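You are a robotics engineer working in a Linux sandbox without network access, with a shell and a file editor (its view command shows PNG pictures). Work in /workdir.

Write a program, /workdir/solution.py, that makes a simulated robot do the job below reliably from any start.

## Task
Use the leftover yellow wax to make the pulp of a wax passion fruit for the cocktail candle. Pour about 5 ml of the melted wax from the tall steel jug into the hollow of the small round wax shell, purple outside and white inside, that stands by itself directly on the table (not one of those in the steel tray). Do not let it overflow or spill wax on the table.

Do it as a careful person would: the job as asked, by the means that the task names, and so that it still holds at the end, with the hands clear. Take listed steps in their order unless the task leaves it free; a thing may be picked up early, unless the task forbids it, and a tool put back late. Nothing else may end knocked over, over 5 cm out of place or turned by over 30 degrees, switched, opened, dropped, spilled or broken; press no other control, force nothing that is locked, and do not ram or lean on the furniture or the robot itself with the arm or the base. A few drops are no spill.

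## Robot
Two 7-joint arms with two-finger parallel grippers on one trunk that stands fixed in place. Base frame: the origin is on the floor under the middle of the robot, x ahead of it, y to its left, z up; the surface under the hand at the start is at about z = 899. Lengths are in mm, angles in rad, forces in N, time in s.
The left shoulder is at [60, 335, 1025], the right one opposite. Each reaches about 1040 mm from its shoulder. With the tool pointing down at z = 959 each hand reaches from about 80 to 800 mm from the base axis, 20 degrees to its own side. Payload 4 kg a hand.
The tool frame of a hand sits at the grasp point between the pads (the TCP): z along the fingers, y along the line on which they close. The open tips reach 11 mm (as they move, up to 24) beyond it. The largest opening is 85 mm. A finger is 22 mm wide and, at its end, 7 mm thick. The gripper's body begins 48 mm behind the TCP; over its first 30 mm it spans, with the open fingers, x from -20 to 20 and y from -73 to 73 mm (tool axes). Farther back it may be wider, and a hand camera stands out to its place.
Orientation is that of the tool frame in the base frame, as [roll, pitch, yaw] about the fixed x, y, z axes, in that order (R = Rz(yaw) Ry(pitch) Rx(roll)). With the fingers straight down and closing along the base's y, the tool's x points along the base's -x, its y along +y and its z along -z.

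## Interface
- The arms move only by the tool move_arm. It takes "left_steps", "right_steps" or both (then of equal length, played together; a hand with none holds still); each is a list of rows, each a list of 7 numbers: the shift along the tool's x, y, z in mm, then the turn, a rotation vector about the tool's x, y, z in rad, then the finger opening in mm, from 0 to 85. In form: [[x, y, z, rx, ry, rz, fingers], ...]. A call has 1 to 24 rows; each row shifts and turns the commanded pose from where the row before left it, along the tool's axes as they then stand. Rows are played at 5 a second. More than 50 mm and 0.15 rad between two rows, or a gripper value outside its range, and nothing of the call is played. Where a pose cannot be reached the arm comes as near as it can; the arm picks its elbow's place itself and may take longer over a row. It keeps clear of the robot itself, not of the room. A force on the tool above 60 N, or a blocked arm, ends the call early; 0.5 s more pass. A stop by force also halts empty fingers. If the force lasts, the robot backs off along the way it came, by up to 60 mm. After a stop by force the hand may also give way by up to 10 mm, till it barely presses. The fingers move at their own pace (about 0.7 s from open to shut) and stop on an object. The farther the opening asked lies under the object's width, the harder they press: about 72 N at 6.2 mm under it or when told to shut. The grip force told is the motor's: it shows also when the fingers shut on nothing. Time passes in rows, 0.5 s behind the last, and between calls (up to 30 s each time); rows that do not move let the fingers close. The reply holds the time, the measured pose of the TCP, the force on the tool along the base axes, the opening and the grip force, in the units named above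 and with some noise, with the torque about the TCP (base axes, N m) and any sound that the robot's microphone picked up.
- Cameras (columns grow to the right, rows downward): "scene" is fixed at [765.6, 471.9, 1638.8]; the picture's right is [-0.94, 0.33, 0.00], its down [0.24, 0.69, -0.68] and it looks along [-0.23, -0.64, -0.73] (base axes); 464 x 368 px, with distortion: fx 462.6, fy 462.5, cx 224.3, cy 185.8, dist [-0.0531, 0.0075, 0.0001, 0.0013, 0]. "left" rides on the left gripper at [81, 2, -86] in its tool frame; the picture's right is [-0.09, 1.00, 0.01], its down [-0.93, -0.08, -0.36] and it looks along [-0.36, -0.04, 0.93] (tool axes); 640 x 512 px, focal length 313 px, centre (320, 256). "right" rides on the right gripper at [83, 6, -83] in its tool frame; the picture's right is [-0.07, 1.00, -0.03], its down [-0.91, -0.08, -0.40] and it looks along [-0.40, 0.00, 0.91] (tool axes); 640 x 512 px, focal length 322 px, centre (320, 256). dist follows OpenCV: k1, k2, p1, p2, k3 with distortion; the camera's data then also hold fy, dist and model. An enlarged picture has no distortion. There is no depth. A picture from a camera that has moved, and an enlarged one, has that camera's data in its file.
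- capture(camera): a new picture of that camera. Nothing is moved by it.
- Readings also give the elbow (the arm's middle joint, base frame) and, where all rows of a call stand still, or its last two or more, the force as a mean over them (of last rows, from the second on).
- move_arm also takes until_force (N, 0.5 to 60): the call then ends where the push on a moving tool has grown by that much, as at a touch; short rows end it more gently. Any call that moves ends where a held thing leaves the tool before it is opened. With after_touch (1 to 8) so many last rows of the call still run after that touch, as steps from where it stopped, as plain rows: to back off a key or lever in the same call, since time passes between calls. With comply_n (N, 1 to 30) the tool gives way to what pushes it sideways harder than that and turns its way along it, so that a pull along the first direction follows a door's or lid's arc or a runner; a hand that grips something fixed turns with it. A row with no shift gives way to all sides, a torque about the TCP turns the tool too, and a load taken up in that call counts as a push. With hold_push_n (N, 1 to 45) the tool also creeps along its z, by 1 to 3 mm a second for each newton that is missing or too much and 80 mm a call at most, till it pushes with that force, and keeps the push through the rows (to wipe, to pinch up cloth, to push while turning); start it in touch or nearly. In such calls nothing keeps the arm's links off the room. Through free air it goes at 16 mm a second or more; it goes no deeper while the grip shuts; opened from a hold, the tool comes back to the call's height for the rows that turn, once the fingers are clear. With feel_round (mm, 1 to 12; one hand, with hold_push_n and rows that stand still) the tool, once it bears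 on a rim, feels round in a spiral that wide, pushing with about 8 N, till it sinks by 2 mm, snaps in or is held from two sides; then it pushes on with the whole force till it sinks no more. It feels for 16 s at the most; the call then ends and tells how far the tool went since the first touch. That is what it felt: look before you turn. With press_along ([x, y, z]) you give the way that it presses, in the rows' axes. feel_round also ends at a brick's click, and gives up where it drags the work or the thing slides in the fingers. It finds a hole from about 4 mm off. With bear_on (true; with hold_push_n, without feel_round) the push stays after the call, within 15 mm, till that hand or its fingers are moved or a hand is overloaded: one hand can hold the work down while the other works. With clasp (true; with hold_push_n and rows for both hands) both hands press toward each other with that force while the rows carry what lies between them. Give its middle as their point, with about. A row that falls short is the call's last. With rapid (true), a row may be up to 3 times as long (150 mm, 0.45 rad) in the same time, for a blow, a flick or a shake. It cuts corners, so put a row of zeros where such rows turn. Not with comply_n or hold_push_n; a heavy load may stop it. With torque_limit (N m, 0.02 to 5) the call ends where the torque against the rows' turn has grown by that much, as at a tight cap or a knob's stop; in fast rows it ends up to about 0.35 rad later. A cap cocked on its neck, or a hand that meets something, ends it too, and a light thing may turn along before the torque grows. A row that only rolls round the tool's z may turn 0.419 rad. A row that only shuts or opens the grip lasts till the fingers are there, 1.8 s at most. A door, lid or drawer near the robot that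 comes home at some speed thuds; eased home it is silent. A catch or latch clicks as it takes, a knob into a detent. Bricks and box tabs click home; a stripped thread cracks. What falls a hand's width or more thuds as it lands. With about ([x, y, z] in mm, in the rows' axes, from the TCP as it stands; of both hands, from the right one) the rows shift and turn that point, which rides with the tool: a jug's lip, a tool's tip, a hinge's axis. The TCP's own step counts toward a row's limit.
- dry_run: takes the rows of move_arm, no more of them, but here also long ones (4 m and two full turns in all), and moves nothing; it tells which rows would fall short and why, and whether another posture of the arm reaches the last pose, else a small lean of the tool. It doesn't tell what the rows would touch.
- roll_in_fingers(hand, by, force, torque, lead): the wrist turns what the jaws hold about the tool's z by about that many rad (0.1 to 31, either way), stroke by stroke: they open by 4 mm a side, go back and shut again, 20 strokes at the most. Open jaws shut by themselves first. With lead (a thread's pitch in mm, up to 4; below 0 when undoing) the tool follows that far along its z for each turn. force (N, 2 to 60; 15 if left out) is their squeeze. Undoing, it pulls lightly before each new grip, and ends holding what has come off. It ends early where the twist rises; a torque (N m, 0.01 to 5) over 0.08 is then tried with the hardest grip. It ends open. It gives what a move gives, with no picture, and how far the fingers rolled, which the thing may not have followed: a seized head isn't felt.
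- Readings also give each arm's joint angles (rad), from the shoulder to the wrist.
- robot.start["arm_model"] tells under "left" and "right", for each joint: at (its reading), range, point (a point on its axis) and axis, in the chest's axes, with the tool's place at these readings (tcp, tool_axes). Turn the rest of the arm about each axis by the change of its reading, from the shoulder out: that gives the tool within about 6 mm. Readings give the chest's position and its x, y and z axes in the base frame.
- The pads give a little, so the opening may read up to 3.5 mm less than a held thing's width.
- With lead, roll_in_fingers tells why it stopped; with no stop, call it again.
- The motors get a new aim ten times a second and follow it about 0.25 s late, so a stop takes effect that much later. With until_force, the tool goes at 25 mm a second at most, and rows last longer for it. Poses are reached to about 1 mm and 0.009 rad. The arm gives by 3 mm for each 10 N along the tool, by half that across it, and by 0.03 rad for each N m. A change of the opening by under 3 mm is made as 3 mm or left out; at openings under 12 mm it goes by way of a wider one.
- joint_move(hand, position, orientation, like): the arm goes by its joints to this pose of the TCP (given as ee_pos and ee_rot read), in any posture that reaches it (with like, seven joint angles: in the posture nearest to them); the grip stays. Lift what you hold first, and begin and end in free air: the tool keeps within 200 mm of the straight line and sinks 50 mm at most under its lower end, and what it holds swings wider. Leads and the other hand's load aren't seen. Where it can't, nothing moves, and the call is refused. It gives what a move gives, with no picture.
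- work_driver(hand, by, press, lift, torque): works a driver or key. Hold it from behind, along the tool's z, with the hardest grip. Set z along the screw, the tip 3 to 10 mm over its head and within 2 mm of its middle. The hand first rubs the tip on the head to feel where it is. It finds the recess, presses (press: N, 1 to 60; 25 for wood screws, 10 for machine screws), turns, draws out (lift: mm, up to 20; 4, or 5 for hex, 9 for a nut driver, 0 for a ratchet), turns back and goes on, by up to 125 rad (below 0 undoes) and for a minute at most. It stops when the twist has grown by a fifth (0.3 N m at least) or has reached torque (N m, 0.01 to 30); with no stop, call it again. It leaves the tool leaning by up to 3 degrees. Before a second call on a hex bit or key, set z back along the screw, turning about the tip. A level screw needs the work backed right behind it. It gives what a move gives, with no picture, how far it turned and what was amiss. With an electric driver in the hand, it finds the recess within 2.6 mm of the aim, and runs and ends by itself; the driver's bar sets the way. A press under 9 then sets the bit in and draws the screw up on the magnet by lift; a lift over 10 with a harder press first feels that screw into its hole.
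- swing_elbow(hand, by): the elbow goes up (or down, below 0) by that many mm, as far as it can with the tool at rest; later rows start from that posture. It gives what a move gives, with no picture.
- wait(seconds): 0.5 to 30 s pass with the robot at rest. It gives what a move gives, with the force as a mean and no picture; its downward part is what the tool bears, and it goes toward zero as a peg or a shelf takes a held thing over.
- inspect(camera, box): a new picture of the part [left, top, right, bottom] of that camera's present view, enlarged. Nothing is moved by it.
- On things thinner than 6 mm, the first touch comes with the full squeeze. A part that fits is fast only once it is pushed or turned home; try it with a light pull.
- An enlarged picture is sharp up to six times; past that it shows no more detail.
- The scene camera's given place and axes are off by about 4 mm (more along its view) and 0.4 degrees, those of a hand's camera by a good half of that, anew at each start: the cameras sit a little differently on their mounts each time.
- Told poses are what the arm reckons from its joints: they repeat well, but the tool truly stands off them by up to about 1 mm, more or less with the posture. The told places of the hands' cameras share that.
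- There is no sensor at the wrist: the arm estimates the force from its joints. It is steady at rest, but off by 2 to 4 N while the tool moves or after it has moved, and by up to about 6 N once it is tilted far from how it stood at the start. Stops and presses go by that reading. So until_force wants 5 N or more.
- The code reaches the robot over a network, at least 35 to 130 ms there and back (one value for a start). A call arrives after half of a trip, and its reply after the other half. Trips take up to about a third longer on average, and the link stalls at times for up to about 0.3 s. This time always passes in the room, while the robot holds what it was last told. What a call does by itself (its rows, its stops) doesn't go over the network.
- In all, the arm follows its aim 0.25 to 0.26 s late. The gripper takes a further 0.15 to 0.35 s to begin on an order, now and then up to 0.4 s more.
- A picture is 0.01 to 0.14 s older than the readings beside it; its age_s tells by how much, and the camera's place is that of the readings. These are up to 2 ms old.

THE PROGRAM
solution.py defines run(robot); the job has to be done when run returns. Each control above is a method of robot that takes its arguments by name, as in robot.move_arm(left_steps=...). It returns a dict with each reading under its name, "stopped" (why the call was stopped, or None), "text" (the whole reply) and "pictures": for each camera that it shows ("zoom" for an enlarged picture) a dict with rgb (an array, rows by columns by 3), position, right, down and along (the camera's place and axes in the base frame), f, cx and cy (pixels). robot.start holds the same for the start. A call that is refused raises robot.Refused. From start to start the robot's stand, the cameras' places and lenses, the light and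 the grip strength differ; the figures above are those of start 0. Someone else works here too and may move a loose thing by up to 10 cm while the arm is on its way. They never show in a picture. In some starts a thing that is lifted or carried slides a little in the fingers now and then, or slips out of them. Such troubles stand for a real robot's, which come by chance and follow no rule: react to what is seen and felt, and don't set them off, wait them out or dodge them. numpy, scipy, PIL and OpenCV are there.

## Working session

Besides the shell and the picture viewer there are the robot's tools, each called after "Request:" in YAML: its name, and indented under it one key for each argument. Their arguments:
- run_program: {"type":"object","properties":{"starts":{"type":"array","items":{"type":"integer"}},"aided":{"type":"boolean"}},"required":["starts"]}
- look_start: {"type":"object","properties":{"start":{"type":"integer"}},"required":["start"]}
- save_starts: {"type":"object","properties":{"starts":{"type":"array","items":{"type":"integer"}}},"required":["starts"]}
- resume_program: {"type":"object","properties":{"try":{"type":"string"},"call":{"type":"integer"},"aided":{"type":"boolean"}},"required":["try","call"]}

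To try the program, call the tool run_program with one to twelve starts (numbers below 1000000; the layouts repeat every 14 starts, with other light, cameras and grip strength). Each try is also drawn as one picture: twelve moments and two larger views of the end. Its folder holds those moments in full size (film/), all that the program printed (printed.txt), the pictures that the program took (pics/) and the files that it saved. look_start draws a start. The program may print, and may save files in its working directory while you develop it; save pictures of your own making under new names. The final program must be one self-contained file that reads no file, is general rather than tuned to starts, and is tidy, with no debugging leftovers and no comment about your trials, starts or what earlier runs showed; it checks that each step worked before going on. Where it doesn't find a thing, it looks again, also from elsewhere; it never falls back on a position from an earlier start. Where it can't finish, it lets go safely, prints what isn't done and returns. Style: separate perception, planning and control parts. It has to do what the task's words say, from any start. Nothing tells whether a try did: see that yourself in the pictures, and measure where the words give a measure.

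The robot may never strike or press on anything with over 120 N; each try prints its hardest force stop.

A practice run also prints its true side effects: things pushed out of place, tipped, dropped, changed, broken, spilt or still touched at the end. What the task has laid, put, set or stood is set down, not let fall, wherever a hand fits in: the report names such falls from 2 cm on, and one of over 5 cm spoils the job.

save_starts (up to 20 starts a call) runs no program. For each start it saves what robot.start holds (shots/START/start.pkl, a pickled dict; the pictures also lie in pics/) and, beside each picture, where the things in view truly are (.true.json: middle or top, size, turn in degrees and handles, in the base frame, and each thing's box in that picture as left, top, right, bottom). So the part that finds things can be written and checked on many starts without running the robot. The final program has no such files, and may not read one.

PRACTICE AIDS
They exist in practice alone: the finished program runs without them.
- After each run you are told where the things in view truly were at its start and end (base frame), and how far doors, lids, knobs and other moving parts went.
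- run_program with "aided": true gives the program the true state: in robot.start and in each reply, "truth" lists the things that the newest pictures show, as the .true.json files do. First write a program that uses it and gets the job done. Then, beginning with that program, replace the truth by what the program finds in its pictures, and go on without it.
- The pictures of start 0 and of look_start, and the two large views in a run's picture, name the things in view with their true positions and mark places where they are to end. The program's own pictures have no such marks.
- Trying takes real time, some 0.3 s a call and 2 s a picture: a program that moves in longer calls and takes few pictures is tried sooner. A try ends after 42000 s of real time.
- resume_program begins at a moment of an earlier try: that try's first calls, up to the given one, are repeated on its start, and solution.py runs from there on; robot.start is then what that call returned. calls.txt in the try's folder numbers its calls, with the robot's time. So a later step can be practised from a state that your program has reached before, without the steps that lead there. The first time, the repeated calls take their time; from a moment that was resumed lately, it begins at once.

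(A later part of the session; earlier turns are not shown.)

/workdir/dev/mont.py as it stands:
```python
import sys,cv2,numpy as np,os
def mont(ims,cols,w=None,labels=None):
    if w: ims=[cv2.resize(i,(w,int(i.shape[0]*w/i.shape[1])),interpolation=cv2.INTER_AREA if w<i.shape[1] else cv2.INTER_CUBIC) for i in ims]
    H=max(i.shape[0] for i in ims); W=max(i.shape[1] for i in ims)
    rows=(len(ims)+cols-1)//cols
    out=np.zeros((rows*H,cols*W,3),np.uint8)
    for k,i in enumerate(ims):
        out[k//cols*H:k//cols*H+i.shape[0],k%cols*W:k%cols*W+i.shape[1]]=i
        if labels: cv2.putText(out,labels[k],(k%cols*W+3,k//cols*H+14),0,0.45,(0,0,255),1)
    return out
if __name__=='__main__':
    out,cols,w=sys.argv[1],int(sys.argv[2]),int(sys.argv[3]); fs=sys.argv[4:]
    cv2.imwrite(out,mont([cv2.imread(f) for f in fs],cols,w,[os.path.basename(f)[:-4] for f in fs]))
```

```bash
cd /workdir && ls && cat build.sh && wc -l src/* dev/* && cat src/a_head.py
```

```text
build.sh
dev
pics
res.txt
runs
shots
solution.py
src
start0
view
#!/bin/bash
# ./build.sh [dev tails...]  (no argument = final program)
cd /workdir; cat src/*.py "$@" > solution.py; python3 -c "import solution"
  131 src/a_head.py
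  307 src/b_see.py
  172 src/c_plan.py
  278 src/d_ctl.py
  153 dev/base.py
   32 dev/ex1.py
   32 dev/ex2.py
   58 dev/ex3.py
   75 dev/ex4.py
   67 dev/ex5.py
   53 dev/ex6.py
   69 dev/ex7.py
   66 dev/ex8.py
   45 dev/gauge2.py
   43 dev/head.py
   14 dev/k1.py
   16 dev/lib.py
   31 dev/meas.py
   13 dev/mont.py
    6 dev/show.py
   15 dev/t1.py
    9 dev/t2.py
   21 dev/t3.py
   40 dev/t4.py
   22 dev/t5.py
   18 dev/t6.py
   11 dev/t7.py
    7 dev/t8.py
   10 dev/t9.py
   58 dev/tail.py
   26 dev/x1.py
 1898 total
"""Pour about 5 ml of melted wax from the steel jug into the wax fruit shell.

The left hand takes the jug by its handle and pours in short doses. The right
hand's camera surveys the table and reads the level in the shell after each dose.
Lengths are in mm, angles in rad, volumes in ml.
"""
import contextlib
import warnings
from dataclasses import dataclass

import cv2
import numpy as np
from scipy import ndimage, optimize
from scipy.spatial.transform import Rotation

# ------------------------------------------------------------------ geometry

DEG = np.pi / 180
UP = np.array([0.0, 0.0, 1.0])


def unit(vector):
    vector = np.asarray(vector, float)
    return vector / np.linalg.norm(vector, axis=-1, keepdims=True)


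def level_direction(heading):
    """Horizontal unit vector(s) with the given heading."""
    heading = np.asarray(heading, float)
    return np.stack([np.cos(heading), np.sin(heading), np.zeros_like(heading)], -1)


def heading_of(vector):
    return float(np.arctan2(vector[1], vector[0]))


def wrap(angle):
    return (angle + np.pi) % (2 * np.pi) - np.pi


def turned(rotation_vector):
    return Rotation.from_rotvec(rotation_vector).as_matrix()


def tilted(heading, tilt=0.0):
    """Axes whose x has this heading and dips below the horizontal by the tilt."""
    return Rotation.from_euler("ZY", [heading, tilt]).as_matrix()


@dataclass
class Pose:
    position: np.ndarray
    axes: np.ndarray

    def __matmul__(self, other):
        return Pose(self.apply(other.position), self.axes @ other.axes)

    def apply(self, points):
        return np.asarray(points, float) @ self.axes.T + self.position

    def inverse(self):
        return Pose(-self.axes.T @ self.position, self.axes.T)

    def shifted(self, shift):
        return Pose(self.position + shift, self.axes)

    def step_to(self, other):
        """Shift and rotation vector, in this pose's own axes, that lead to the other pose."""
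        step = self.inverse() @ other
        return step.position, Rotation.from_matrix(step.axes).as_rotvec()

    def distance_to(self, other):
        return tuple(np.linalg.norm(part) for part in self.step_to(other))

    def towards(self, other, share):
        shift, turn = self.step_to(other)
        return self @ Pose(shift * share, turned(turn * share))


# ------------------------------------------------------- shapes of the things

TABLE_HEIGHT = 899.0  # rough; only the searches begin from it

# The jug's frame lies in the middle of its mouth, x towards the spout, z up.
JUG_HEIGHT = 155.0
JUG_RADIUS = 52.6
RIM_BAND = 3.1  # width of the flared band inside the rim
SPOUT_REACH = 7.8
SPOUT_SPREAD = 16 * DEG
LIP = np.array([60.0, 0.0, 0.0])
STRAP_HALF_WIDTH = 11.7
ARCH_MIDDLE = np.array([-73.0, 0.0, -34.0])  # the handle's strap begins with a half round
ARCH_RADII = (20.6, 21.7, 21.3, 20.2, 19.9, 20.6, 21.3)  # every 30 degrees, from the wall on

# A shell's place is the middle of its mouth.
SHELL_HEIGHT = 21.0
SHELL_RADIUS = 21.0
MOUTH_RADIUS = 14.3
HOLLOW_DEPTHS = np.array([0.0, 2.0, 5.0, 8.1, 10.5, 12.3, 13.3, 13.7])
HOLLOW_RADII = np.array([MOUTH_RADIUS, 13.8, 13.2, 12.3, 10.3, 7.0, 3.7, 0.0])


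def rim_curve(first, last, drop=0.0):
    angles = np.arange(first, last, 3) * DEG
    radii = JUG_RADIUS + SPOUT_REACH * np.exp(-(angles / SPOUT_SPREAD) ** 2)
    return level_direction(angles) * radii[:, None] - drop * UP


def strap_curve(first, last, side, outward=0.0):
    degrees = np.arange(first, last, 4)
    radii = np.interp(degrees, np.arange(0, 181, 30), ARCH_RADII) + outward
    x, z, _ = (level_direction(degrees * DEG) * radii[:, None]).T
    return ARCH_MIDDLE + np.column_stack([x, np.full_like(x, side * STRAP_HALF_WIDTH), z])


def outline(*curves):
    """The curves' points, each paired with a point a little farther along its tangent."""
    return np.vstack([np.stack([c, c + unit(np.gradient(c, axis=0))], 1) for c in curves])


def hollow_volume(depth):
    """What the shell holds when filled to this depth under its mouth."""
    depths = np.linspace(depth, HOLLOW_DEPTHS[-1], 80)
    areas = np.pi * np.interp(depths, HOLLOW_DEPTHS, HOLLOW_RADII) ** 2
    return float(areas.mean() * (depths[-1] - depth)) / 1000


JUG_FROM_ABOVE = outline(rim_curve(-180, 180), strap_curve(50, 155, 1), strap_curve(50, 155, -1))
JUG_FROM_ITS_LEFT = outline(rim_curve(-180, 180), rim_curve(-160, -35, RIM_BAND),
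                            strap_curve(0, 181, 1), strap_curve(50, 140, -1, 0.5))
```

```bash
cd /workdir && cat src/b_see.py
```

```text
# ---------------------------------------------------------------- perception

LIGHT, WARM, PURPLE = range(3)  # channels of View.tones


class View:
    """A picture with its camera."""

    def __init__(self, picture):
        self.rgb = np.asarray(picture["rgb"], np.float32)
        self.pose = Pose(np.array(picture["position"], float),
                         np.column_stack([picture[k] for k in ("right", "down", "along")]))
        self.focal = picture["f"]
        self.centre = np.array([picture["cx"], picture["cy"]], float)
        self.size = np.array(self.rgb.shape[1::-1])

    def project(self, points):
        local = (np.asarray(points, float) - self.pose.position) @ self.pose.axes
        return self.centre + self.focal * local[..., :2] / np.maximum(local[..., 2:], 1.0)

    def shows(self, points):
        pixels = self.project(points)
        return np.all((pixels > 2) & (pixels < self.size - 2), axis=-1)

    def pixels_per_mm(self, point):
        return self.focal / np.linalg.norm(point - self.pose.position)

    def tones(self, blur):
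        """Logarithmic lightness, yellow against blue, and purple against green."""
        red, green, blue = cv2.split(cv2.GaussianBlur(self.rgb, (0, 0), blur) + 4)
        return np.log(cv2.merge([(red + green + blue) / 3, (red + green) / 2 / blue,
                                 np.sqrt(red * blue) / green]))

    def sample(self, image, points):
        """The image's values at the places where these points in space appear."""
        pixels = (self.project(points) - 0.5).astype(np.float32)
        grid = pixels.reshape(pixels.shape[0], -1, 2)
        values = cv2.remap(image, grid, None, cv2.INTER_LINEAR, borderMode=cv2.BORDER_REPLICATE)
        return values.reshape(pixels.shape[:-1] + image.shape[2:])


class EdgeMap:
    """Tells how well curves in space lie on a picture's edges, which are widened by so many pixels."""

    def __init__(self, view, width):
        self.view = view
        dy, dx = np.gradient(view.tones(0.9)[..., :2] * np.float32([1.0, 1.5]), axis=(0, 1))
        strength = np.sqrt((dx * dx + dy * dy).sum(-1, keepdims=True)) + 1e-6
        doubled = np.dstack([(dx * dx - dy * dy).sum(-1), (2 * dx * dy).sum(-1)])
        self.field = cv2.GaussianBlur(doubled / (strength * (strength + 0.08)), (0, 0), width)
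        self.field[[0, -1]] = self.field[:, [0, -1]] = 0

    def support(self, shape, pose):
        """About 0 where the outline, so placed, meets no edges of its direction, and up to 1."""
        pairs = pose.apply(shape)
        field = self.view.sample(self.field, pairs[:, 0])
        x, y = unit(np.diff(self.view.project(pairs), axis=1)[:, 0] + 1e-9).T
        return float(np.mean(field[:, 0] * (y * y - x * x) - field[:, 1] * 2 * x * y))


@dataclass
class Sighting:
    """Where one picture puts a thing, its distance judged by its usual size."""
    view: View
    place: np.ndarray
    quality: float
    heading: float = 0.0


def climb(score, start, steps):
    """The arguments of the score's maximum nearest to the start."""
    start, steps = np.asarray(start, float), np.asarray(steps, float)
    for reach in (1.0, 0.5):
        simplex = np.vstack([np.zeros(len(start)), np.eye(len(start)) * reach])
        found = optimize.minimize(lambda x: -score(start + x * steps), simplex[0], method="Nelder-Mead",
                                  options={"initial_simplex": simplex, "xatol": 0.02, "fatol": 1e-4})
        start = start + found.x * steps
    return start


def level_grid(middle, reach, spacing):
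    offsets = np.arange(-reach, reach + spacing / 2, spacing)
    x, y = np.meshgrid(offsets, offsets)
    return np.asarray(middle, float) + np.stack([x, y, np.zeros_like(x)], -1)


def ring(middle, radii):
    """Points on level circles: one row for each radius."""
    return middle + np.multiply.outer(radii, level_direction(np.arange(0, 360, 5) * DEG))


def peaks(score, window, count):
    rows, columns = np.nonzero((score == ndimage.maximum_filter(score, window)) & (score > 0))
    order = np.argsort(-score[rows, columns])[:count]
    return list(zip(rows[order], columns[order]))


def circle_candidates(view, middle, reach, radius, count):
    """Likely middles of level circles of this radius at the height of the given middle."""
    spacing = radius / 24
    grid = level_grid(middle, reach, spacing)
    plan = view.sample(view.tones(1.0), grid)[..., :2] * np.float32([1.0, 2.0])
    dy, dx = np.gradient(cv2.GaussianBlur(plan, (0, 0), 1.0), axis=(0, 1))
    energy = ((dx * dx + dy * dy).sum(-1) + 0.04 ** 2) / np.maximum(view.shows(grid), 1e-9)
    offsets = level_grid(np.zeros(3), 1.25 * radius, spacing)
    band = np.exp(-((np.linalg.norm(offsets, axis=-1) - radius) / (0.07 * radius)) ** 2)
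    doubled = 2 * np.arctan2(offsets[..., 1], offsets[..., 0])
    score = (cv2.filter2D((dx * dx - dy * dy).sum(-1) / energy, -1, band * np.cos(doubled))
             + cv2.filter2D((2 * dx * dy).sum(-1) / energy, -1, band * np.sin(doubled)))
    return [grid[peak] for peak in peaks(score, 9, count)]


def sight_axes(view, place):
    """Two directions across the line of sight to the place, and that line."""
    along = unit(place - view.pose.position)
    across = unit(np.cross(view.pose.axes[:, 1], along))
    return np.column_stack([across, np.cross(along, across), along])


def fit_standing_jug(edge_maps, place):
    """Fit an upright jug to the edges near this place, from the coarsest map to the finest."""
    view = edge_maps[0].view
    axes = sight_axes(view, place)

    def jug(x):
        return Pose(place + axes @ x[:3], tilted(x[3]))

    best = np.zeros(4)
    for edges in edge_maps:
        best[3] = max(np.arange(-180, 180, 3) * DEG, key=lambda h: edges.support(JUG_FROM_ABOVE, jug([*best[:3], h])))
        best = climb(lambda x: edges.support(JUG_FROM_ABOVE, jug(x)), best, [1.5, 1.5, 8.0, 2 * DEG])
    return Sighting(view, jug(best).position, edge_maps[-1].support(JUG_FROM_ABOVE, jug(best)), wrap(best[3]))


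def find_jug(view, middle, reach):
    """The jug whose mouth lies within reach of the middle: a spouted rim round a grey inside."""
    edge_maps = [EdgeMap(view, max(0.8, mm * view.pixels_per_mm(middle))) for mm in (2.0, 1.0, 0.5)]
    tones = view.tones(1.5)
    found = []
    for place in circle_candidates(view, middle, reach + JUG_RADIUS, JUG_RADIUS, 3):
        sighting = fit_standing_jug(edge_maps, place)
        inside = view.sample(tones, ring(sighting.place, JUG_RADIUS * np.array([0.75, 0.88])))
        grey = np.mean((np.abs(inside[..., WARM]) < 0.4) & (np.abs(inside[..., PURPLE]) < 0.25))
        if sighting.quality > 0.25 and grey > 0.7 and abs(sighting.place[2] - middle[2]) < 45:
            found.append(sighting)
    return max(found, key=lambda s: s.quality, default=None)


def find_shell(view, middle, reach):
    """The shell within reach of the middle: a white ring with a purple edge, on bare wood."""
    spacing = max(0.25, reach / 250)
    grid = level_grid(middle, reach + 1.4 * SHELL_RADIUS, spacing)
    tones = view.tones(max(0.7, 0.4 * view.pixels_per_mm(middle)))
    whiteness = tones[..., LIGHT] - 0.7 * np.minimum(np.abs(tones[..., WARM]), 0.8)
    radii = np.linalg.norm(level_grid(np.zeros(3), spacing * round(28 / spacing), spacing), axis=-1)
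    hollow, rim, table = (np.float32((radii > a) & (radii < b)) for a, b in ((10, 14), (14.6, 19), (22, 26)))
    kernel = rim / rim.sum() - 0.7 * hollow / hollow.sum() - 0.3 * table / table.sum()
    score = cv2.filter2D(view.sample(whiteness, grid), -1, kernel)
    score *= view.shows(grid) & (np.linalg.norm(grid - middle, axis=-1) < reach)
    found = []
    for peak in peaks(score, int(SHELL_RADIUS / spacing), 40):
        place = grid[peak]
        hollow, *rim, table = view.sample(whiteness, ring(place, np.array([11.0, 16.0, 18.0, 26.0])))
        ringed = np.mean(np.max(rim, axis=0) > np.maximum(hollow, table) + 0.05)
        colours = view.sample(tones, ring(place, np.arange(16.0, 36.0)))
        white = np.median(colours[:2], axis=(0, 1))
        purple = np.percentile(colours[3:10, :, PURPLE].max(0), 70) - white[PURPLE]
        wood = np.mean((colours[-1, :, WARM] > white[WARM] + 0.2) & (colours[-1, :, PURPLE] > -0.3))
        if ringed > 0.8 and abs(white[WARM]) < 0.4 and purple > 0.03 and wood > 0.45:
            found.append(Sighting(view, place, ringed + wood))
    return max(found, key=lambda s: s.quality, default=None)


def find_candles(view, jug_place):
    """Places of the tall cocktail glasses, known by the yellow wax in their bowls."""
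    spacing = 3.0
    grid = level_grid(jug_place - 30 * UP, 420, spacing)
    in_mouth = view.pose.position + (grid - view.pose.position) * (
        (jug_place[2] - view.pose.position[2]) / (grid[0, 0, 2] - view.pose.position[2]))
    yellow = ((view.sample(view.tones(1.5), grid)[..., WARM] > 1.45) & view.shows(grid)
              & (view.sample(view.rgb[..., 0] - 0.9 * view.rgb[..., 1], grid) > 0)
              & (np.linalg.norm(in_mouth - jug_place, axis=-1) > 1.2 * JUG_RADIUS))
    labels, count = ndimage.label(ndimage.binary_opening(yellow, iterations=2))
    blobs = [grid[labels == k + 1] for k in range(count)]
    return [blob.mean(0) for blob in blobs if len(blob) * spacing ** 2 > 900]


class Layout:
    """The jug and the shell, fitted to sightings by one camera along with how that sits on its mount.

    The unknowns: the jug's place (3), the shell's x and y (2), the camera's shift (3) and
    turn (3), and how much larger than usual the jug is (1). Both things stand on one table.
    """
    SPREADS = np.array([2.3, 2.3, 3.8, 0.003, 0.003, 0.003, 0.015])

    def __init__(self, jug_sightings, shell_sightings):
        self.jug_sightings, self.shell_sightings = jug_sightings, shell_sightings
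        rows = [np.hstack([np.zeros((7, 5)), np.diag(1 / self.SPREADS)])]
        values = [np.zeros(7)]
        for sightings, is_jug in ((jug_sightings, True), (shell_sightings, False)):
            for sighting in sightings:
                distance = np.linalg.norm(sighting.place - sighting.view.pose.position)
                spreads = [0.5, 0.5, 0.006 * distance] if is_jug else [0.8, 0.8, distance]
                weights = (sight_axes(sighting.view, sighting.place) / spreads).T
                rows.append(weights @ self.effects(sighting, is_jug))
                values.append(weights @ (sighting.place + (not is_jug) * (JUG_HEIGHT - SHELL_HEIGHT) * UP))
        rows, values = np.vstack(rows), np.concatenate(values)
        self.unknowns = np.linalg.lstsq(rows, values, rcond=None)[0]
        self.misfit = np.abs(rows @ self.unknowns - values).max()
        self.size = 1 + self.unknowns[11]
        first = jug_sightings[0].heading
        self.heading = first + np.median([wrap(s.heading - first) for s in jug_sightings])
        self.jug = Pose(self.unknowns[:3], tilted(self.heading))
        self.table = self.unknowns[2] - JUG_HEIGHT * self.size
        self.shell = np.array([*self.unknowns[3:5], self.table + SHELL_HEIGHT])

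    @staticmethod
    def effects(sighting, is_jug):
        """How the sighted place depends on the unknowns."""
        camera = sighting.view.pose
        ray = sighting.place - camera.position
        effects = np.zeros((3, 12))
        effects[:, 5:8] = camera.axes
        effects[:, 8:11] = np.cross(camera.axes.T, ray).T
        if is_jug:
            effects[:, :3] = np.eye(3)
            effects[:, 11] = -ray
        else:
            effects[:, [3, 4, 2]] = np.eye(3)
            effects[2, 11] = -JUG_HEIGHT
        return effects

    def jug_place(self, sighting):
        """Where the jug truly is, by a further sighting with the same camera."""
        return sighting.place - self.effects(sighting, True)[:, 5:] @ self.unknowns[5:]


class HoldTracker:
    """Follows the jug's pose in the gripping hand's frame with that hand's camera."""

    def __init__(self, mount):
        self.mount = mount
        self.bias = None  # how far this camera misplaces the jug; learnt from the first picture

    def look(self, view, expected):
        """The jug's pose in the hand, near the expected one, or None if it isn't there."""
        learning = self.bias is None
        tool = view.pose @ self.mount.inverse()
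        seen = expected if learning else expected.shifted(self.bias)
        shape = JUG_FROM_ITS_LEFT[view.shows((tool @ seen).apply(JUG_FROM_ITS_LEFT[:, 0] + [10, 0, 0]))]
        spreads = np.array([10, 10 if learning else 0.5, 10, 0.5 * DEG, 1.5 * DEG, 2.5 * DEG])

        def slid(x):
            return Pose(x[:3], turned(x[3:])) @ seen

        def score(edges, x):
            return edges.support(shape, tool @ slid(x)) - 0.005 * np.sum((x / spreads) ** 2)

        edge_maps = [EdgeMap(view, width) for width in (4.0, 2.0, 1.2)]
        best = max((np.array([x, y, z, 0, 0, 0]) for x in np.arange(-12, 13, 1.5)
                    for y in (np.arange(-9, 10, 3) if learning else [0]) for z in np.arange(-14, 15, 2)),
                   key=lambda x: score(edge_maps[0], x))
        for edges in edge_maps:
            best = climb(lambda x: score(edges, x), best, [1, 1, 1, DEG, DEG, DEG])
        self.dbg = (np.round(np.r_[best[:3], best[3:] / DEG], 2), round(score(edge_maps[-1], best), 2))
        if score(edge_maps[-1], best) < 0.3:
            return None
        if learning:
            self.bias = slid(best).position - expected.position
        return slid(best).shifted(-self.bias)


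class Gauge:
    """Reads how much wax the shell holds from how high it stands on the hollow's far wall."""

    def __init__(self, sighting):
        view, self.place = sighting.view, sighting.place
        sight = self.place - view.pose.position
        self.depths = np.arange(0.0, 13.0, 0.1)
        radii = np.interp(self.depths, HOLLOW_DEPTHS, HOLLOW_RADII)
        around = level_direction(heading_of(sight) + np.arange(-36, 37, 3) * DEG)
        wall = np.multiply.outer(radii, around) - self.depths[:, None, None] * UP
        in_mouth = wall + self.depths[:, None, None] * sight / sight[2]
        self.visible = (in_mouth @ sight > 0) | (np.linalg.norm(in_mouth, axis=-1) < MOUTH_RADIUS - 1.5)
        self.wall = self.place + wall
        tones = view.tones(1.5)
        far_rim = self.place + np.multiply.outer(np.arange(14.5, 17.5), around)
        self.white = np.percentile(view.sample(tones, far_rim)[..., WARM], 30)
        self.pattern = self.purple_plan(view, tones, 26.0)

    def purple_plan(self, view, tones, reach):
        return np.clip(view.sample(tones, level_grid(self.place - 6 * UP, reach, 0.5))[..., PURPLE], 0, 0.3)

    def read(self, view):
        """The volume in the shell, or None if the shell no longer stands in its place."""
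        tones = view.tones(1.5)
        match = cv2.matchTemplate(self.purple_plan(view, tones, 30.0), self.pattern, cv2.TM_CCOEFF_NORMED)
        shift = 0.5 * (np.array(np.unravel_index(match.argmax(), match.shape)) - len(match) // 2)
        self.dbg = (round(float(match.max()), 2), shift)
        if match.max() < 0.5 or np.linalg.norm(shift) > 2.5:
            return None
        wet = view.sample(tones, self.wall)[..., WARM] > self.white + 0.09
        votes = np.where(self.visible, np.where(wet, 1, -1), 0).sum(1)
        agreement = np.cumsum(votes[::-1])[::-1]
        return hollow_volume(self.depths[agreement.argmax()]) if agreement.max() > 10 else 0.0
```

```bash
cd /workdir && cat src/c_plan.py src/d_ctl.py
```

```text
# ------------------------------------------------------------------ planning

SHOULDERS = {"left": np.array([60.0, 335.0, 1025.0]), "right": np.array([60.0, -335.0, 1025.0])}
WRIST_BEHIND_TCP = 310.0
WRIST_RANGE = (245.0, 720.0)  # from the shoulder

# The left hand lies level, its camera up, and pinches the strap's faces from the jug's left.
# Tipping the jug is then a roll of the wrist.
GRIP_PLACE = np.array([-95.0, 4.0, -47.0])
GRIP_AXES = np.array([[0.0, -1.0, 0.0], [0.0, 0.0, -1.0], [1.0, 0.0, 0.0]])
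GRIP_POSTURE = [0.2, 0.9, -0.4, 1.9, 0.3, -1.1, 0.2]
GRIP_OPENING = 22.0  # any wider, and the inner finger brushes the jug's wall
LEFT_PARKED = Pose(np.array([520.0, 220.0, 1200.0]), tilted(45 * DEG) @ GRIP_AXES)

CARRY_LIFT = 28.0
LIP_BEHIND = 7.0  # of the shell's middle, since the wax leaves the lip going forward
LIP_ABOVE = 13.0
REST_RISE = 22.0  # between doses the jug is raised and tipped back, out of the gauge's way
REST_TILT = 6 * DEG
PULSE_TILT = 1.5 * DEG
CANDLE_RADIUS = 65.0  # with the wick holder that lies across the glass


def overreach(hand, tool):
    """By how much the wrist would lie outside its range."""
    span = np.linalg.norm(tool.apply([0, 0, -WRIST_BEHIND_TCP]) - SHOULDERS[hand])
    return max(0.0, WRIST_RANGE[0] - span, span - WRIST_RANGE[1])


@dataclass
class Vantage:
    """A way for the right hand to look at a place; its angles are in degrees."""
    heading: float
    dip: float
    distance: float
    aside: float  # between the line of sight and the fingers
    roll: float = 0.0  # 0 has the camera above the fingers, 90 at their right

    def tool(self, mount, place):
        sight, left, up = tilted(self.heading * DEG, self.dip * DEG).T
        outward = np.cos(self.roll * DEG) * up - np.sin(self.roll * DEG) * left
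        axes = np.column_stack([outward, np.cross(sight, outward), sight]) @ turned([0, self.aside * DEG, 0])
        return Pose(place - sight * self.distance - axes @ mount.position, axes)

    def reachable_tool(self, mount, place):
        tool = self.tool(mount, place)
        inward = unit((SHOULDERS["right"] - tool.apply([0, 0, -WRIST_BEHIND_TCP])) * [1, 1, 0])
        return tool.shifted(1.25 * overreach("right", tool) * inward)


OVERVIEW = Vantage(20, 52, 370, 25)
OVER_JUG = Vantage(22, 82, 240, 38)
OVER_SHELL = Vantage(25, 84, 330, 46)
BESIDE_JUG = (Vantage(70, 50, 250, 22), Vantage(100, 50, 270, 38, 90))


def jug_search_places():
    return [np.array([x, y, TABLE_HEIGHT + JUG_HEIGHT])
            for x, y in ((700.0, -50.0), (640.0, -170.0), (760.0, 80.0), (740.0, -320.0))]


def shell_search_places(jug):
    """Places on the table round the sighted jug, first where its spout points."""
    foot = jug.place - (JUG_HEIGHT - SHELL_HEIGHT) * UP
    return [foot + 130 * level_direction(jug.heading + turn * DEG) for turn in (0, -60, 60, -120, 180)]


def grip_pose(layout):
    return layout.jug @ Pose(GRIP_PLACE * layout.size, GRIP_AXES)


def backed_off(tool, distance=65.0):
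    return tool.shifted(-distance * tool.axes[:, 2])


def straight_path(start, end, step, turn):
    distance, angle = start.distance_to(end)
    count = int(max(1, np.ceil(distance / step), np.ceil(angle / turn)))
    return [start.towards(end, k / count) for k in range(1, count + 1)]


def eased(count):
    """Shares of a way that begins and ends slowly, so that the wax doesn't slosh."""
    return (1 - np.cos(np.pi * np.arange(1, count + 1) / count)) / 2


@dataclass
class PourPlan:
    """Poses of the jug for pouring along a heading, and the vantage for watching it."""
    layout: Layout
    heading: float
    watch: Vantage

    def jug_by_lip(self, lip, heading, tilt, clearance):
        """The jug with its lip there, or higher if its foot needs that to clear the table."""
        size, axes = self.layout.size, tilted(heading, tilt)
        jug = Pose(lip - axes @ LIP * size, axes)
        foot = jug.apply(np.array([JUG_RADIUS, 0, -JUG_HEIGHT]) * size)
        return jug.shifted(max(0.0, self.layout.table + clearance - foot[2]) * UP)

    def pouring(self, tilt):
        lip = self.layout.shell - LIP_BEHIND * level_direction(self.heading) + LIP_ABOVE * UP
        return self.jug_by_lip(lip, self.heading, tilt, 8.0)

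    def resting(self, tilt):
        lip = self.pouring(tilt).apply(LIP * self.layout.size) + REST_RISE * UP
        return self.jug_by_lip(lip, self.heading, tilt - REST_TILT, 15.0)

    def carrying(self, standing, tilt):
        """The jug's way from just over where it stood to its rest over the shell."""
        first, last = (jug.apply(LIP * self.layout.size) for jug in (standing, self.resting(tilt)))
        first[2] = last[2]
        heading = heading_of(standing.axes[:, 0])
        return [self.jug_by_lip(first + (last - first) * share, heading + wrap(self.heading - heading) * share,
                                (tilt - REST_TILT) * share, CARRY_LIFT + (15.0 - CARRY_LIFT) * share ** 4)
                for share in (0.0, *eased(35))]

    def cost(self, mounts, candles):
        """Grows as the jug or the hand nears a candle, or an arm the end of its reach."""
        jug = self.pouring(80 * DEG)
        tool = jug @ Pose(GRIP_PLACE, GRIP_AXES)
        bodies = [(tool.apply(mounts["left"].position), 40.0), (jug.apply([0, 0, -30]), 60.0)]
        bodies += [(tool.apply([0, 0, -back]), 55.0) for back in (80, 160, 240, 320)]
        gap = min((np.linalg.norm((place - candle)[:2]) - radius - CANDLE_RADIUS
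                   for place, radius in bodies for candle in candles), default=np.inf)
        return (max(0.0, 10 - gap) + 5 * overreach("left", tool)
                + 0.5 * overreach("right", self.watch.tool(mounts["right"], self.layout.shell)))


def plan_pour(layout, mounts, candles):
    """Pour ahead and to the left, so that the right hand can look in under the jug."""
    options = [(0.5 * abs(heading - 50) + abs(across - 55),
                PourPlan(layout, heading * DEG, Vantage(heading + across, 32, 360, 50, 90)))
               for heading in range(20, 76, 5) for across in (55, 50, 45)]
    return min(options, key=lambda option: option[0] + option[1].cost(mounts, candles))[1]


class Dosing:
    """Chooses the tilt for each dose from what the last one gave."""
    WANTED = 4.7
    FIRST_TILT = 77.5 * DEG
    LAST_TILT = 87 * DEG
    VOLUME_PER_TILT = 13 / DEG  # how much less the jug holds as it is tipped farther

    def __init__(self):
        self.tilt = self.FIRST_TILT
        self.volume = 0.0
        self.flowed_at = None

    def enough(self):
        return self.volume > self.WANTED - 0.25

    def hopeless(self):
        """The jug is tipped so far that wax should have shown in the shell."""
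        return self.tilt > (self.LAST_TILT if self.flowed_at is None else self.flowed_at + 1.5 * DEG)

    def record(self, volume):
        dose = max(0.0, volume - self.volume)
        self.volume += dose
        if dose > 0.25:
            self.flowed_at = self.tilt
        if self.flowed_at is None:
            self.tilt += (0.35 if dose < 0.05 else 0.2) * DEG
        else:
            wish = np.clip((self.WANTED - self.volume) / 2, 0.3, 0.7)
            self.tilt += dose / self.VOLUME_PER_TILT + (wish - dose) * 0.3 * DEG

    def back_off(self, angle):
        """The hold has changed, so the tilt is less sure: come up to the flow again."""
        self.tilt = max(self.FIRST_TILT, self.tilt - angle)


# ------------------------------------------------------------------- control

class Setback(Exception):
    """A step didn't work out; the job can begin again with a new look."""


class Unfinished(Exception):
    """Going on wouldn't be safe."""


class Arm:
    def __init__(self, robot, hand):
        self.robot, self.hand = robot, hand
        self.opening = 85.0
        self.note(robot.start)
        self.aim = self.pose
        self.mount = self.pose.inverse() @ View(robot.start["pictures"][hand]).pose

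    def note(self, reply):
        self.pose = Pose(np.array(reply[self.hand + "_ee_pos"], float),
                         Rotation.from_euler("xyz", reply[self.hand + "_ee_rot"]).as_matrix())
        self.width = reply[self.hand + "_gripper_width"]

    def follow(self, path):
        """Play one row for each pose; tells whether the hand got to the last."""
        for first in range(0, len(path), 24):
            part = path[first:first + 24]
            rows = [[*map(float, np.concatenate(a.step_to(b))), self.opening]
                    for a, b in zip([self.aim, *part], part)]
            reply = self.robot.move_arm(**{self.hand + "_steps": rows})
            self.note(reply)
            distance, angle = self.pose.distance_to(part[-1])
            if reply["stopped"] or distance > 6 or angle > 0.06:
                self.aim = self.pose
                return False
            self.aim = part[-1]
        return True

    def go(self, pose, step=35.0, turn=0.12):
        """Move in a straight line and come fully to rest, as pictures lag behind the readings."""
        return self.follow(straight_path(self.aim, pose, step, turn) + [pose] * 4)

    def swing(self, pose, posture=None):
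        """Go by the joints, for large turns in free air; failing that, in a straight line."""
        with warnings.catch_warnings():
            warnings.simplefilter("ignore")  # a level hand sits at the Euler angles' singularity
            angles = Rotation.from_matrix(pose.axes).as_euler("xyz")
        try:
            reply = self.robot.joint_move(hand=self.hand, position=pose.position.tolist(),
                                          orientation=angles.tolist(), **({"like": posture} if posture else {}))
        except self.robot.Refused:
            return self.go(pose)
        self.note(reply)
        self.aim = self.pose if reply["stopped"] else pose
        return not reply["stopped"]

    def set_fingers(self, opening):
        self.opening = opening
        self.follow([self.aim] * 5)

    def look(self):
        return View(self.robot.capture(camera=self.hand)["pictures"][self.hand])

    def look_closely(self, view, place, radius):
        """An enlarged picture round the place, which the camera still sees as in the given view."""
        middle, half = view.project(place), radius * view.pixels_per_mm(place)
        box = np.clip([middle - half, middle + half], 0, view.size).astype(int).ravel().tolist()
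        return View(self.robot.inspect(camera=self.hand, box=box)["pictures"]["zoom"])


def expect(condition, otherwise):
    if not condition:
        raise Setback(otherwise)


class Job:
    ATTEMPTS = 5

    def __init__(self, robot):
        self.robot = robot
        self.left, self.right = Arm(robot, "left"), Arm(robot, "right")
        self.dosing = Dosing()
        self.plan = self.tracker = self.gauge = self.watch_view = None
        self.standing = None  # the jug's pose on the table when it was gripped
        self.hold = None  # the jug's pose in the left hand, while it is held
        self.way_back = []  # poses through which the jug has been carried
        self.at_handle = False

    def do(self):
        self.unfold()
        for attempt in range(1, self.ATTEMPTS + 1):
            try:
                self.survey()
                self.grip_jug()
                self.watch_shell()
                self.carry_to_shell()
                self.pour()
                return
            except Setback as setback:
                if attempt == self.ATTEMPTS:
                    raise
                print(f"Beginning again: {setback}.")
                self.dosing.back_off(1.0 * DEG)
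            finally:
                self.put_jug_back()

    def unfold(self):
        """Raise and part the hands, and turn their cameras up."""
        for arm, y in ((self.left, 250.0), (self.right, -250.0)):
            arm.go(Pose(np.array([430.0, y, 1220.0]), arm.aim.axes))
        expect(self.left.swing(LEFT_PARKED, GRIP_POSTURE), "the left arm can't take up its posture")
        expect(self.right.swing(OVERVIEW.tool(self.right.mount, jug_search_places()[0])),
               "the right arm can't take up its posture")

    # Finding the things

    def look_from(self, vantage, place):
        self.right.go(vantage.reachable_tool(self.right.mount, place))
        return self.right.look()

    def search(self, find, vantage, places, name):
        for place in places:
            sighting = find(self.look_from(vantage, place), place, 300)
            if sighting:
                return sighting
        raise Setback(f"the {name} isn't to be seen")

    def sight_jug(self, vantage, place):
        sighting = find_jug(self.look_from(vantage, place), place, 30)
        expect(sighting, "the jug isn't where it was seen")
        return sighting

    def sight_shell(self, vantage, place):
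        view = self.look_from(vantage, place)
        expect(view.shows(place), "the shell is out of the camera's view")
        sighting = find_shell(self.right.look_closely(view, place, 55), place, 20)
        expect(sighting, "the shell isn't where it was seen")
        return view, sighting

    def survey(self):
        """Measure jug and shell from several sides. The right hand ends looking at the jug."""
        glimpse = self.search(find_jug, OVERVIEW, jug_search_places(), "jug")
        jug = self.sight_jug(OVER_JUG, glimpse.place)
        places = shell_search_places(jug)
        shell = find_shell(jug.view, places[0], 300) or self.search(find_shell, OVER_SHELL, places, "shell")
        shell_view, shell = self.sight_shell(OVER_SHELL, shell.place)
        layout = Layout([jug, glimpse, *(self.sight_jug(v, jug.place) for v in BESIDE_JUG)], [shell])
        expect(layout.misfit < 5, "the looks at the jug don't agree")
        candles = [place for view in (glimpse.view, shell_view)
                   for place in find_candles(view, layout.jug.position)]
        self.plan = plan_pour(layout, {"left": self.left.mount, "right": self.right.mount}, candles)
        self.dbg = candles

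    def check_jug(self, tolerance):
        """Where the jug stands now; it has to be within the tolerance of where it was measured."""
        layout = self.plan.layout
        before = layout.jug_sightings[-1]
        now = find_jug(self.right.look(), before.place, 30)
        expect(now, "the jug has been moved")
        shift = layout.jug_place(now) - layout.jug_place(before)
        sight = unit(now.place - now.view.pose.position)
        shift -= sight * shift[2] / sight[2]
        expect(np.linalg.norm(shift) < tolerance, "the jug has been moved")
        return layout.jug.shifted(shift)

    def watch_shell(self):
        """Bring the right camera to where it reads the level, and measure the shell once more."""
        layout = self.plan.layout
        self.watch_view, sighting = self.sight_shell(self.plan.watch, layout.shell)
        layout = Layout(layout.jug_sightings, [*layout.shell_sightings, sighting])
        expect(layout.misfit < 5, "the shell has been moved")
        self.plan.layout = layout
        self.gauge = Gauge(sighting)

    def read_gauge(self):
        volume = self.gauge.read(self.right.look_closely(self.watch_view, self.gauge.place, 45))
        expect(volume is not None, "the shell has been moved")
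        return volume

    # Handling the jug

    def grip_jug(self):
        grip = grip_pose(self.plan.layout)
        if overreach("left", grip) > 10:
            raise Unfinished("the jug's handle is out of the left hand's reach")
        self.left.opening = GRIP_OPENING
        expect(self.left.go(backed_off(grip).shifted(130 * UP)), "the hand didn't get over the handle")
        self.check_jug(3.0)
        expect(self.left.go(backed_off(grip), step=25), "the hand didn't get beside the handle")
        self.check_jug(3.0)
        self.at_handle = True
        expect(self.left.go(grip, step=12), "the hand didn't get to the handle")
        self.left.set_fingers(0.0)
        expect(self.holding(), "the fingers shut on nothing")
        self.standing = self.check_jug(8.0)
        self.tracker = HoldTracker(self.left.mount)
        self.hold = self.tracker.look(self.left.look(), self.left.pose.inverse() @ self.standing)
        expect(self.hold, "the jug isn't seen in the hand")

    def holding(self):
        return self.left.opening == 0 and 1.2 < self.left.width < 10

    def check_hold(self):
        """Take up any slide of the jug in the fingers; tells whether there was one."""
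        hold = self.tracker.look(self.left.look(), self.hold) if self.holding() else None
        expect(hold, "the jug has slipped from its hold")
        distance, angle = hold.inverse().distance_to(self.hold.inverse())
        slid = distance > 0.6 or angle > 0.35 * DEG
        if slid:
            self.hold = hold
        return slid

    def tools(self, jug_path):
        return [jug @ self.hold.inverse() for jug in jug_path]

    def ease_jug(self, jug, count):
        goal, = self.tools([jug])
        return self.left.follow([self.left.aim.towards(goal, share) for share in eased(count)])

    def carry_to_shell(self):
        path = self.plan.carrying(self.standing, self.dosing.tilt)
        self.way_back = path[:1]
        expect(self.ease_jug(path[0], 8), "the jug didn't come up")
        self.check_hold()
        self.way_back = path
        expect(self.left.follow(self.tools(path)), "the jug didn't get to the shell")

    def pour(self):
        self.check_hold()
        self.dosing.volume = self.read_gauge()
        while not self.dosing.enough():
            if self.dosing.hopeless():
                raise Unfinished("the level in the shell doesn't rise as the jug is tipped")
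            self.give_dose(self.dosing.tilt)
            self.dosing.record(self.read_gauge())
            if not self.dosing.enough() and self.check_hold():
                self.dosing.back_off(0.4 * DEG)

    def give_dose(self, tilt):
        """Lower the lip, tip the jug past the brink for about a second, and go back to rest."""
        brink, rest = self.plan.pouring(tilt - PULSE_TILT), self.plan.resting(tilt)
        expect(self.ease_jug(brink, 6), "the jug didn't get down to the shell")
        path = [self.plan.pouring(tilt - PULSE_TILT / 2)] + [self.plan.pouring(tilt)] * 6 + [brink] * 3
        path += [brink.towards(rest, share) for share in eased(5)] + [rest] * 2
        expect(self.left.follow(self.tools(path)), "the jug was stopped over the shell")

    def put_jug_back(self):
        """Stand the jug where it was taken from, let go of it and draw the hand clear."""
        if self.way_back and self.holding():
            self.set_jug_down()
        self.way_back, self.hold = [], None
        if self.at_handle:
            self.left.set_fingers(GRIP_OPENING)
            self.left.go(backed_off(self.left.aim), step=12)
            self.at_handle = False
        self.left.go(self.left.aim.shifted(max(0.0, LEFT_PARKED.position[2] - 60 - self.left.aim.position[2]) * UP))
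        self.left.go(LEFT_PARKED)

    def set_jug_down(self):
        now = self.left.aim @ self.hold
        reached = int(np.argmin([np.dot(now.distance_to(jug), (1, 200)) for jug in self.way_back]))
        self.ease_jug(self.way_back[reached], 5)
        self.left.follow(self.tools(self.way_back[:reached][::-1]))
        for height in (8.0, -0.8):
            with contextlib.suppress(Setback):
                self.check_hold()
            self.ease_jug(self.standing.shifted(height * UP), 6)


def run(robot):
    job = Job(robot)
    try:
        job.do()
    except (Setback, Unfinished, robot.Refused) as trouble:
        print(f"Not done: {trouble}. The shell holds about {job.dosing.volume:.1f} of the 5 ml of wax.")
    else:
        print(f"Poured about {job.dosing.volume:.1f} ml of wax into the shell and put the jug back.")
```

```bash
cd /workdir && cat dev/lib.py dev/t9.py dev/tail.py dev/x1.py dev/show.py; ls runs | tail -40
```

```text
import sys,glob,time,pickle
exec(''.join(open(f).read() for f in sorted(glob.glob('/workdir/src/*.py'))))
sys.path.insert(0,'/workdir/dev'); import meas as M
from mont import mont
def tj(p):
    j=M.thing(p,'steel pouring jug'); y=j['yaw']*DEG; return np.array(j['handles'][0])+tilted(y)@[94.3,0,55],y
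def ts(p):
    s=M.thing(p,'wax fruit shell'); return np.array([*s['centre'][:2],(s['centre'][2]+10.6+s['foot_top_z'][0]+21.2+s['foot_top_z'][1])/3])
def overlay(v,pts,size=700,pad=15,col=(0,0,255)):
    uv=v.project(pts); ok=v.shows(pts); lo=np.maximum(uv[ok].min(0)-pad,0).astype(int); hi=np.minimum(uv[ok].max(0)+pad,v.size).astype(int)
    s=size/(hi-lo).max(); im=cv2.resize(v.rgb[lo[1]:hi[1],lo[0]:hi[0],::-1].astype(np.uint8),None,fx=s,fy=s,interpolation=cv2.INTER_CUBIC)
    for a in (uv[ok]-lo)*s-0.5: cv2.circle(im,tuple(np.round(a).astype(int)),1,col,-1)
    return im
def mount_of(d,hand='left'):
    S=pickle.load(open('/workdir/shots/%s/start.pkl'%d.split('start')[1],'rb'))
    return Pose(*M.pose_of(S,hand)).inverse()@View(S['pictures'][hand]).pose
exec(open('/workdir/dev/lib.py').read())
ims=[]
for d in sys.argv[1:]:
    L=M.load(d)
    for k,p in L.items():
        if k[4:] not in('search','sight_jug','check_jug'): continue
        v=View(p); O,y=tj(p); f=find_jug(v,O,30)
        print(k,v.pose.position.round(1),f and (v.pose.axes.T@(f.place-O)).round(1),f and round(f.quality,2),f and round((f.heading-y)/DEG,1))
        if f and len(ims)<6: ims.append(overlay(v,Pose(f.place,tilted(f.heading)).apply(JUG_FROM_ABOVE[:,0]),480,25))
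cv2.imwrite('view/a.png',mont(ims,3))


# ---- development logger (not part of the final program)
import pickle, sys, inspect as _ins, time as _time
LOG=[]; RES=open('res.txt','w'); ST={}
np.set_printoptions(suppress=True,precision=1,linewidth=200)
def pr_(*a): print(*a,file=RES,flush=True)
def _thing(name):
    t=ST.get('truth')
    if isinstance(t,dict): t=t['things']
    for a in t or []:
        if a['name']==name: return a
class Proxy:
    def __init__(s,r): s.r=r; s.start=r.start; s.Refused=r.Refused; ST['truth']=r.start.get('truth'); ST['read']=r.start
    def __getattr__(s,n):
        def call(**k):
            rep=getattr(s.r,n)(**k)
            if rep.get('truth'): ST['truth']=rep['truth']
            if 'left_ee_pos' in rep:
                ST['read']=rep
                if rep['stopped'] or 'short' in rep['text'] or 'sound' in rep['text']: pr_('!!',n,rep['stopped'],[l for l in rep['text'].split('\n') if not l.startswith(('left_','right_','chest'))])
            for c,p in rep['pictures'].items():
                f=sys._getframe(); names=[]
                while f: names.append(f.f_code.co_name); f=f.f_back
                p=dict(p); p['name']='%03d_%s'%(len(LOG),[x for x in names if x not in('call','look','look_closely','look_from')][0]); p['cam']=c; p['truth']=rep.get('truth')
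                p['read']={a:b for a,b in ST['read'].items() if a not in('pictures','truth','arm_model','text')}; LOG.append(p)
            return rep
        return call
def _wrap(cls,name,after):
    f=getattr(cls,name)
    def g(self,*a,**k):
        try: r=f(self,*a,**k)
        except Exception as e: pr_('EXC',name,repr(e)); raise
        try: after(self,r,*a)
        except Exception as e: pr_('logerr',name,repr(e))
        return r
    setattr(cls,name,g)
def _lay(j,r):
    l=j.plan.layout; t=_thing('steel pouring jug'); s=_thing('wax fruit shell')
    pr_('layout t%.0f'%ST['read']['clock'],l.jug.position,round(l.heading/DEG,1),l.shell,'misfit %.1f size %.3f'%(l.misfit,l.size),'e',l.unknowns[5:8],'psi',round(j.plan.heading/DEG),j.plan.watch.heading,'q',[round(s.quality,2) for s in l.jug_sightings],'h',[round(float(s.heading/DEG),1) for s in l.jug_sightings],'candles',*[c[:2] for c in j.dbg])
    if t and s: pr_('  ERR jug',l.jug.position-(np.array(t['handles'][0])+tilted(t['yaw']*DEG)@[94.3,0,55]),round(l.heading/DEG-t['yaw'],1),'shell',l.shell-s['centre']-[0,0,10.6])
    pr_('  qR',np.round(ST['read']['right_joint angles'],1),'qL',np.round(ST['read']['left_joint angles'],1))
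def _hold(j,r):
    g=j.hold.inverse(); t=_thing('steel pouring jug')
    pr_('hold',r,g.position,Rotation.from_matrix(GRIP_AXES@j.hold.axes).as_rotvec()/DEG,'d',j.tracker.dbg[0].tolist(),j.tracker.dbg[1],'w',j.left.width,*(['true',j.left.pose.inverse().apply(t['handles'][0])-j.hold.apply([-94.3,0,-55])] if t else []))
def _tilt(j):
    jug=j.left.pose@j.hold; return np.arccos(jug.axes[2,2])/DEG,tilted(j.plan.heading).T@(jug.apply(LIP)-j.plan.layout.shell)
def _ease(j,r,*a): ST['brink']=_tilt(j)
_wrap(Job,'survey',_lay); _wrap(Job,'watch_shell',_lay); _wrap(Job,'grip_jug',_hold); _wrap(Job,'check_hold',_hold); _wrap(Job,'ease_jug',_ease)
_wrap(Job,'check_jug',lambda j,r,*a:pr_('check_jug',r.position-j.plan.layout.jug.position))
_wrap(Job,'read_gauge',lambda j,r:pr_('P %.2f %.2f brink %.2f'%(j.dosing.tilt/DEG,r,ST['brink'][0]+PULSE_TILT/DEG-j.dosing.tilt/DEG),ST['brink'][1],*j.gauge.dbg,'t%.0f'%ST['read']['clock'],LOG[-1]['name'][:3]))
def _end(j,r):
    if j.gauge: pr_('END',j.gauge.read(j.right.look_closely(j.watch_view,j.gauge.place,45)),'t%.0f'%ST['read']['clock'])
_wrap(Job,'do',_end)
_run=run
def run(robot):
    try: _run(Proxy(robot))
    finally: pickle.dump(LOG,open('log.pkl','wb'))


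def _pour(self):
    self.check_hold()
    if GRIP_PLACE[2]!=-55: return
    def T(): return _tilt(self)[0]
    for mode in ('lip','roll','roll3'):
        out=[]
        for t in np.arange(75,76,0.07)*DEG:
            back=(3 if mode=='roll3' else 1.5)*DEG
            brink,rest=self.plan.pouring(t-back),self.plan.resting(t)
            peak=self.tools([self.plan.pouring(t)])[0]
            if mode!='lip':
                bt=peak@Pose(np.zeros(3),turned([0,0,back])); brink=bt@self.hold
            self.ease_jug(brink,6); b=T()
            self.left.follow([self.left.aim.towards(peak,.5)]+[peak]*4); out.append((b+back/DEG-t/DEG,T()-t/DEG))
            self.ease_jug(rest,5)
        out=np.array(out); pr_(mode,'brink',out[:,0].round(2).tolist(),'\n  peak',out[:,1].round(2).tolist(),out.std(0).round(2).tolist())
    pr_('still',[(self.left.follow([self.left.aim]),round(T(),2))[1].item() for k in range(8)])
Job.pour=_pour
def _do(self):
    self.unfold()
    for z,x in((-47,-95),(-51,-94.7),(-55,-94.3),(-59,-94),(-63,-93.6)):
        GRIP_PLACE[:]=x,4,z; pr_('== grip',z)
        self.survey(); self.grip_jug(); self.carry_to_shell(); self.pour(); self.put_jug_back()
Job.do=_do
import sys,pickle,cv2,re
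sys.path.insert(0,'/workdir/dev')
from mont import mont
L=pickle.load(open(sys.argv[1]+'/log.pkl','rb'))
L=[p for p in L if re.search(sys.argv[2],p['name'])]
cv2.imwrite('/workdir/view/a.png',mont([p['rgb'][:,:,::-1].copy() for p in L],int(sys.argv[3]),int(sys.argv[4]),[p['name'] for p in L]))
002_start0
003_start0
003_start3
004_start0
005_start0
005_start14
006_start14
007_start1
007_start14
007_start2
007_start3
007_start4
008_start1
008_start14
008_start2
008_start3
009_start0
010_start19
010_start20
010_start21
010_start22
010_start23
010_start24
010_start25
010_start26
010_start27
010_start29
013_start20
013_start24
014_start20
```

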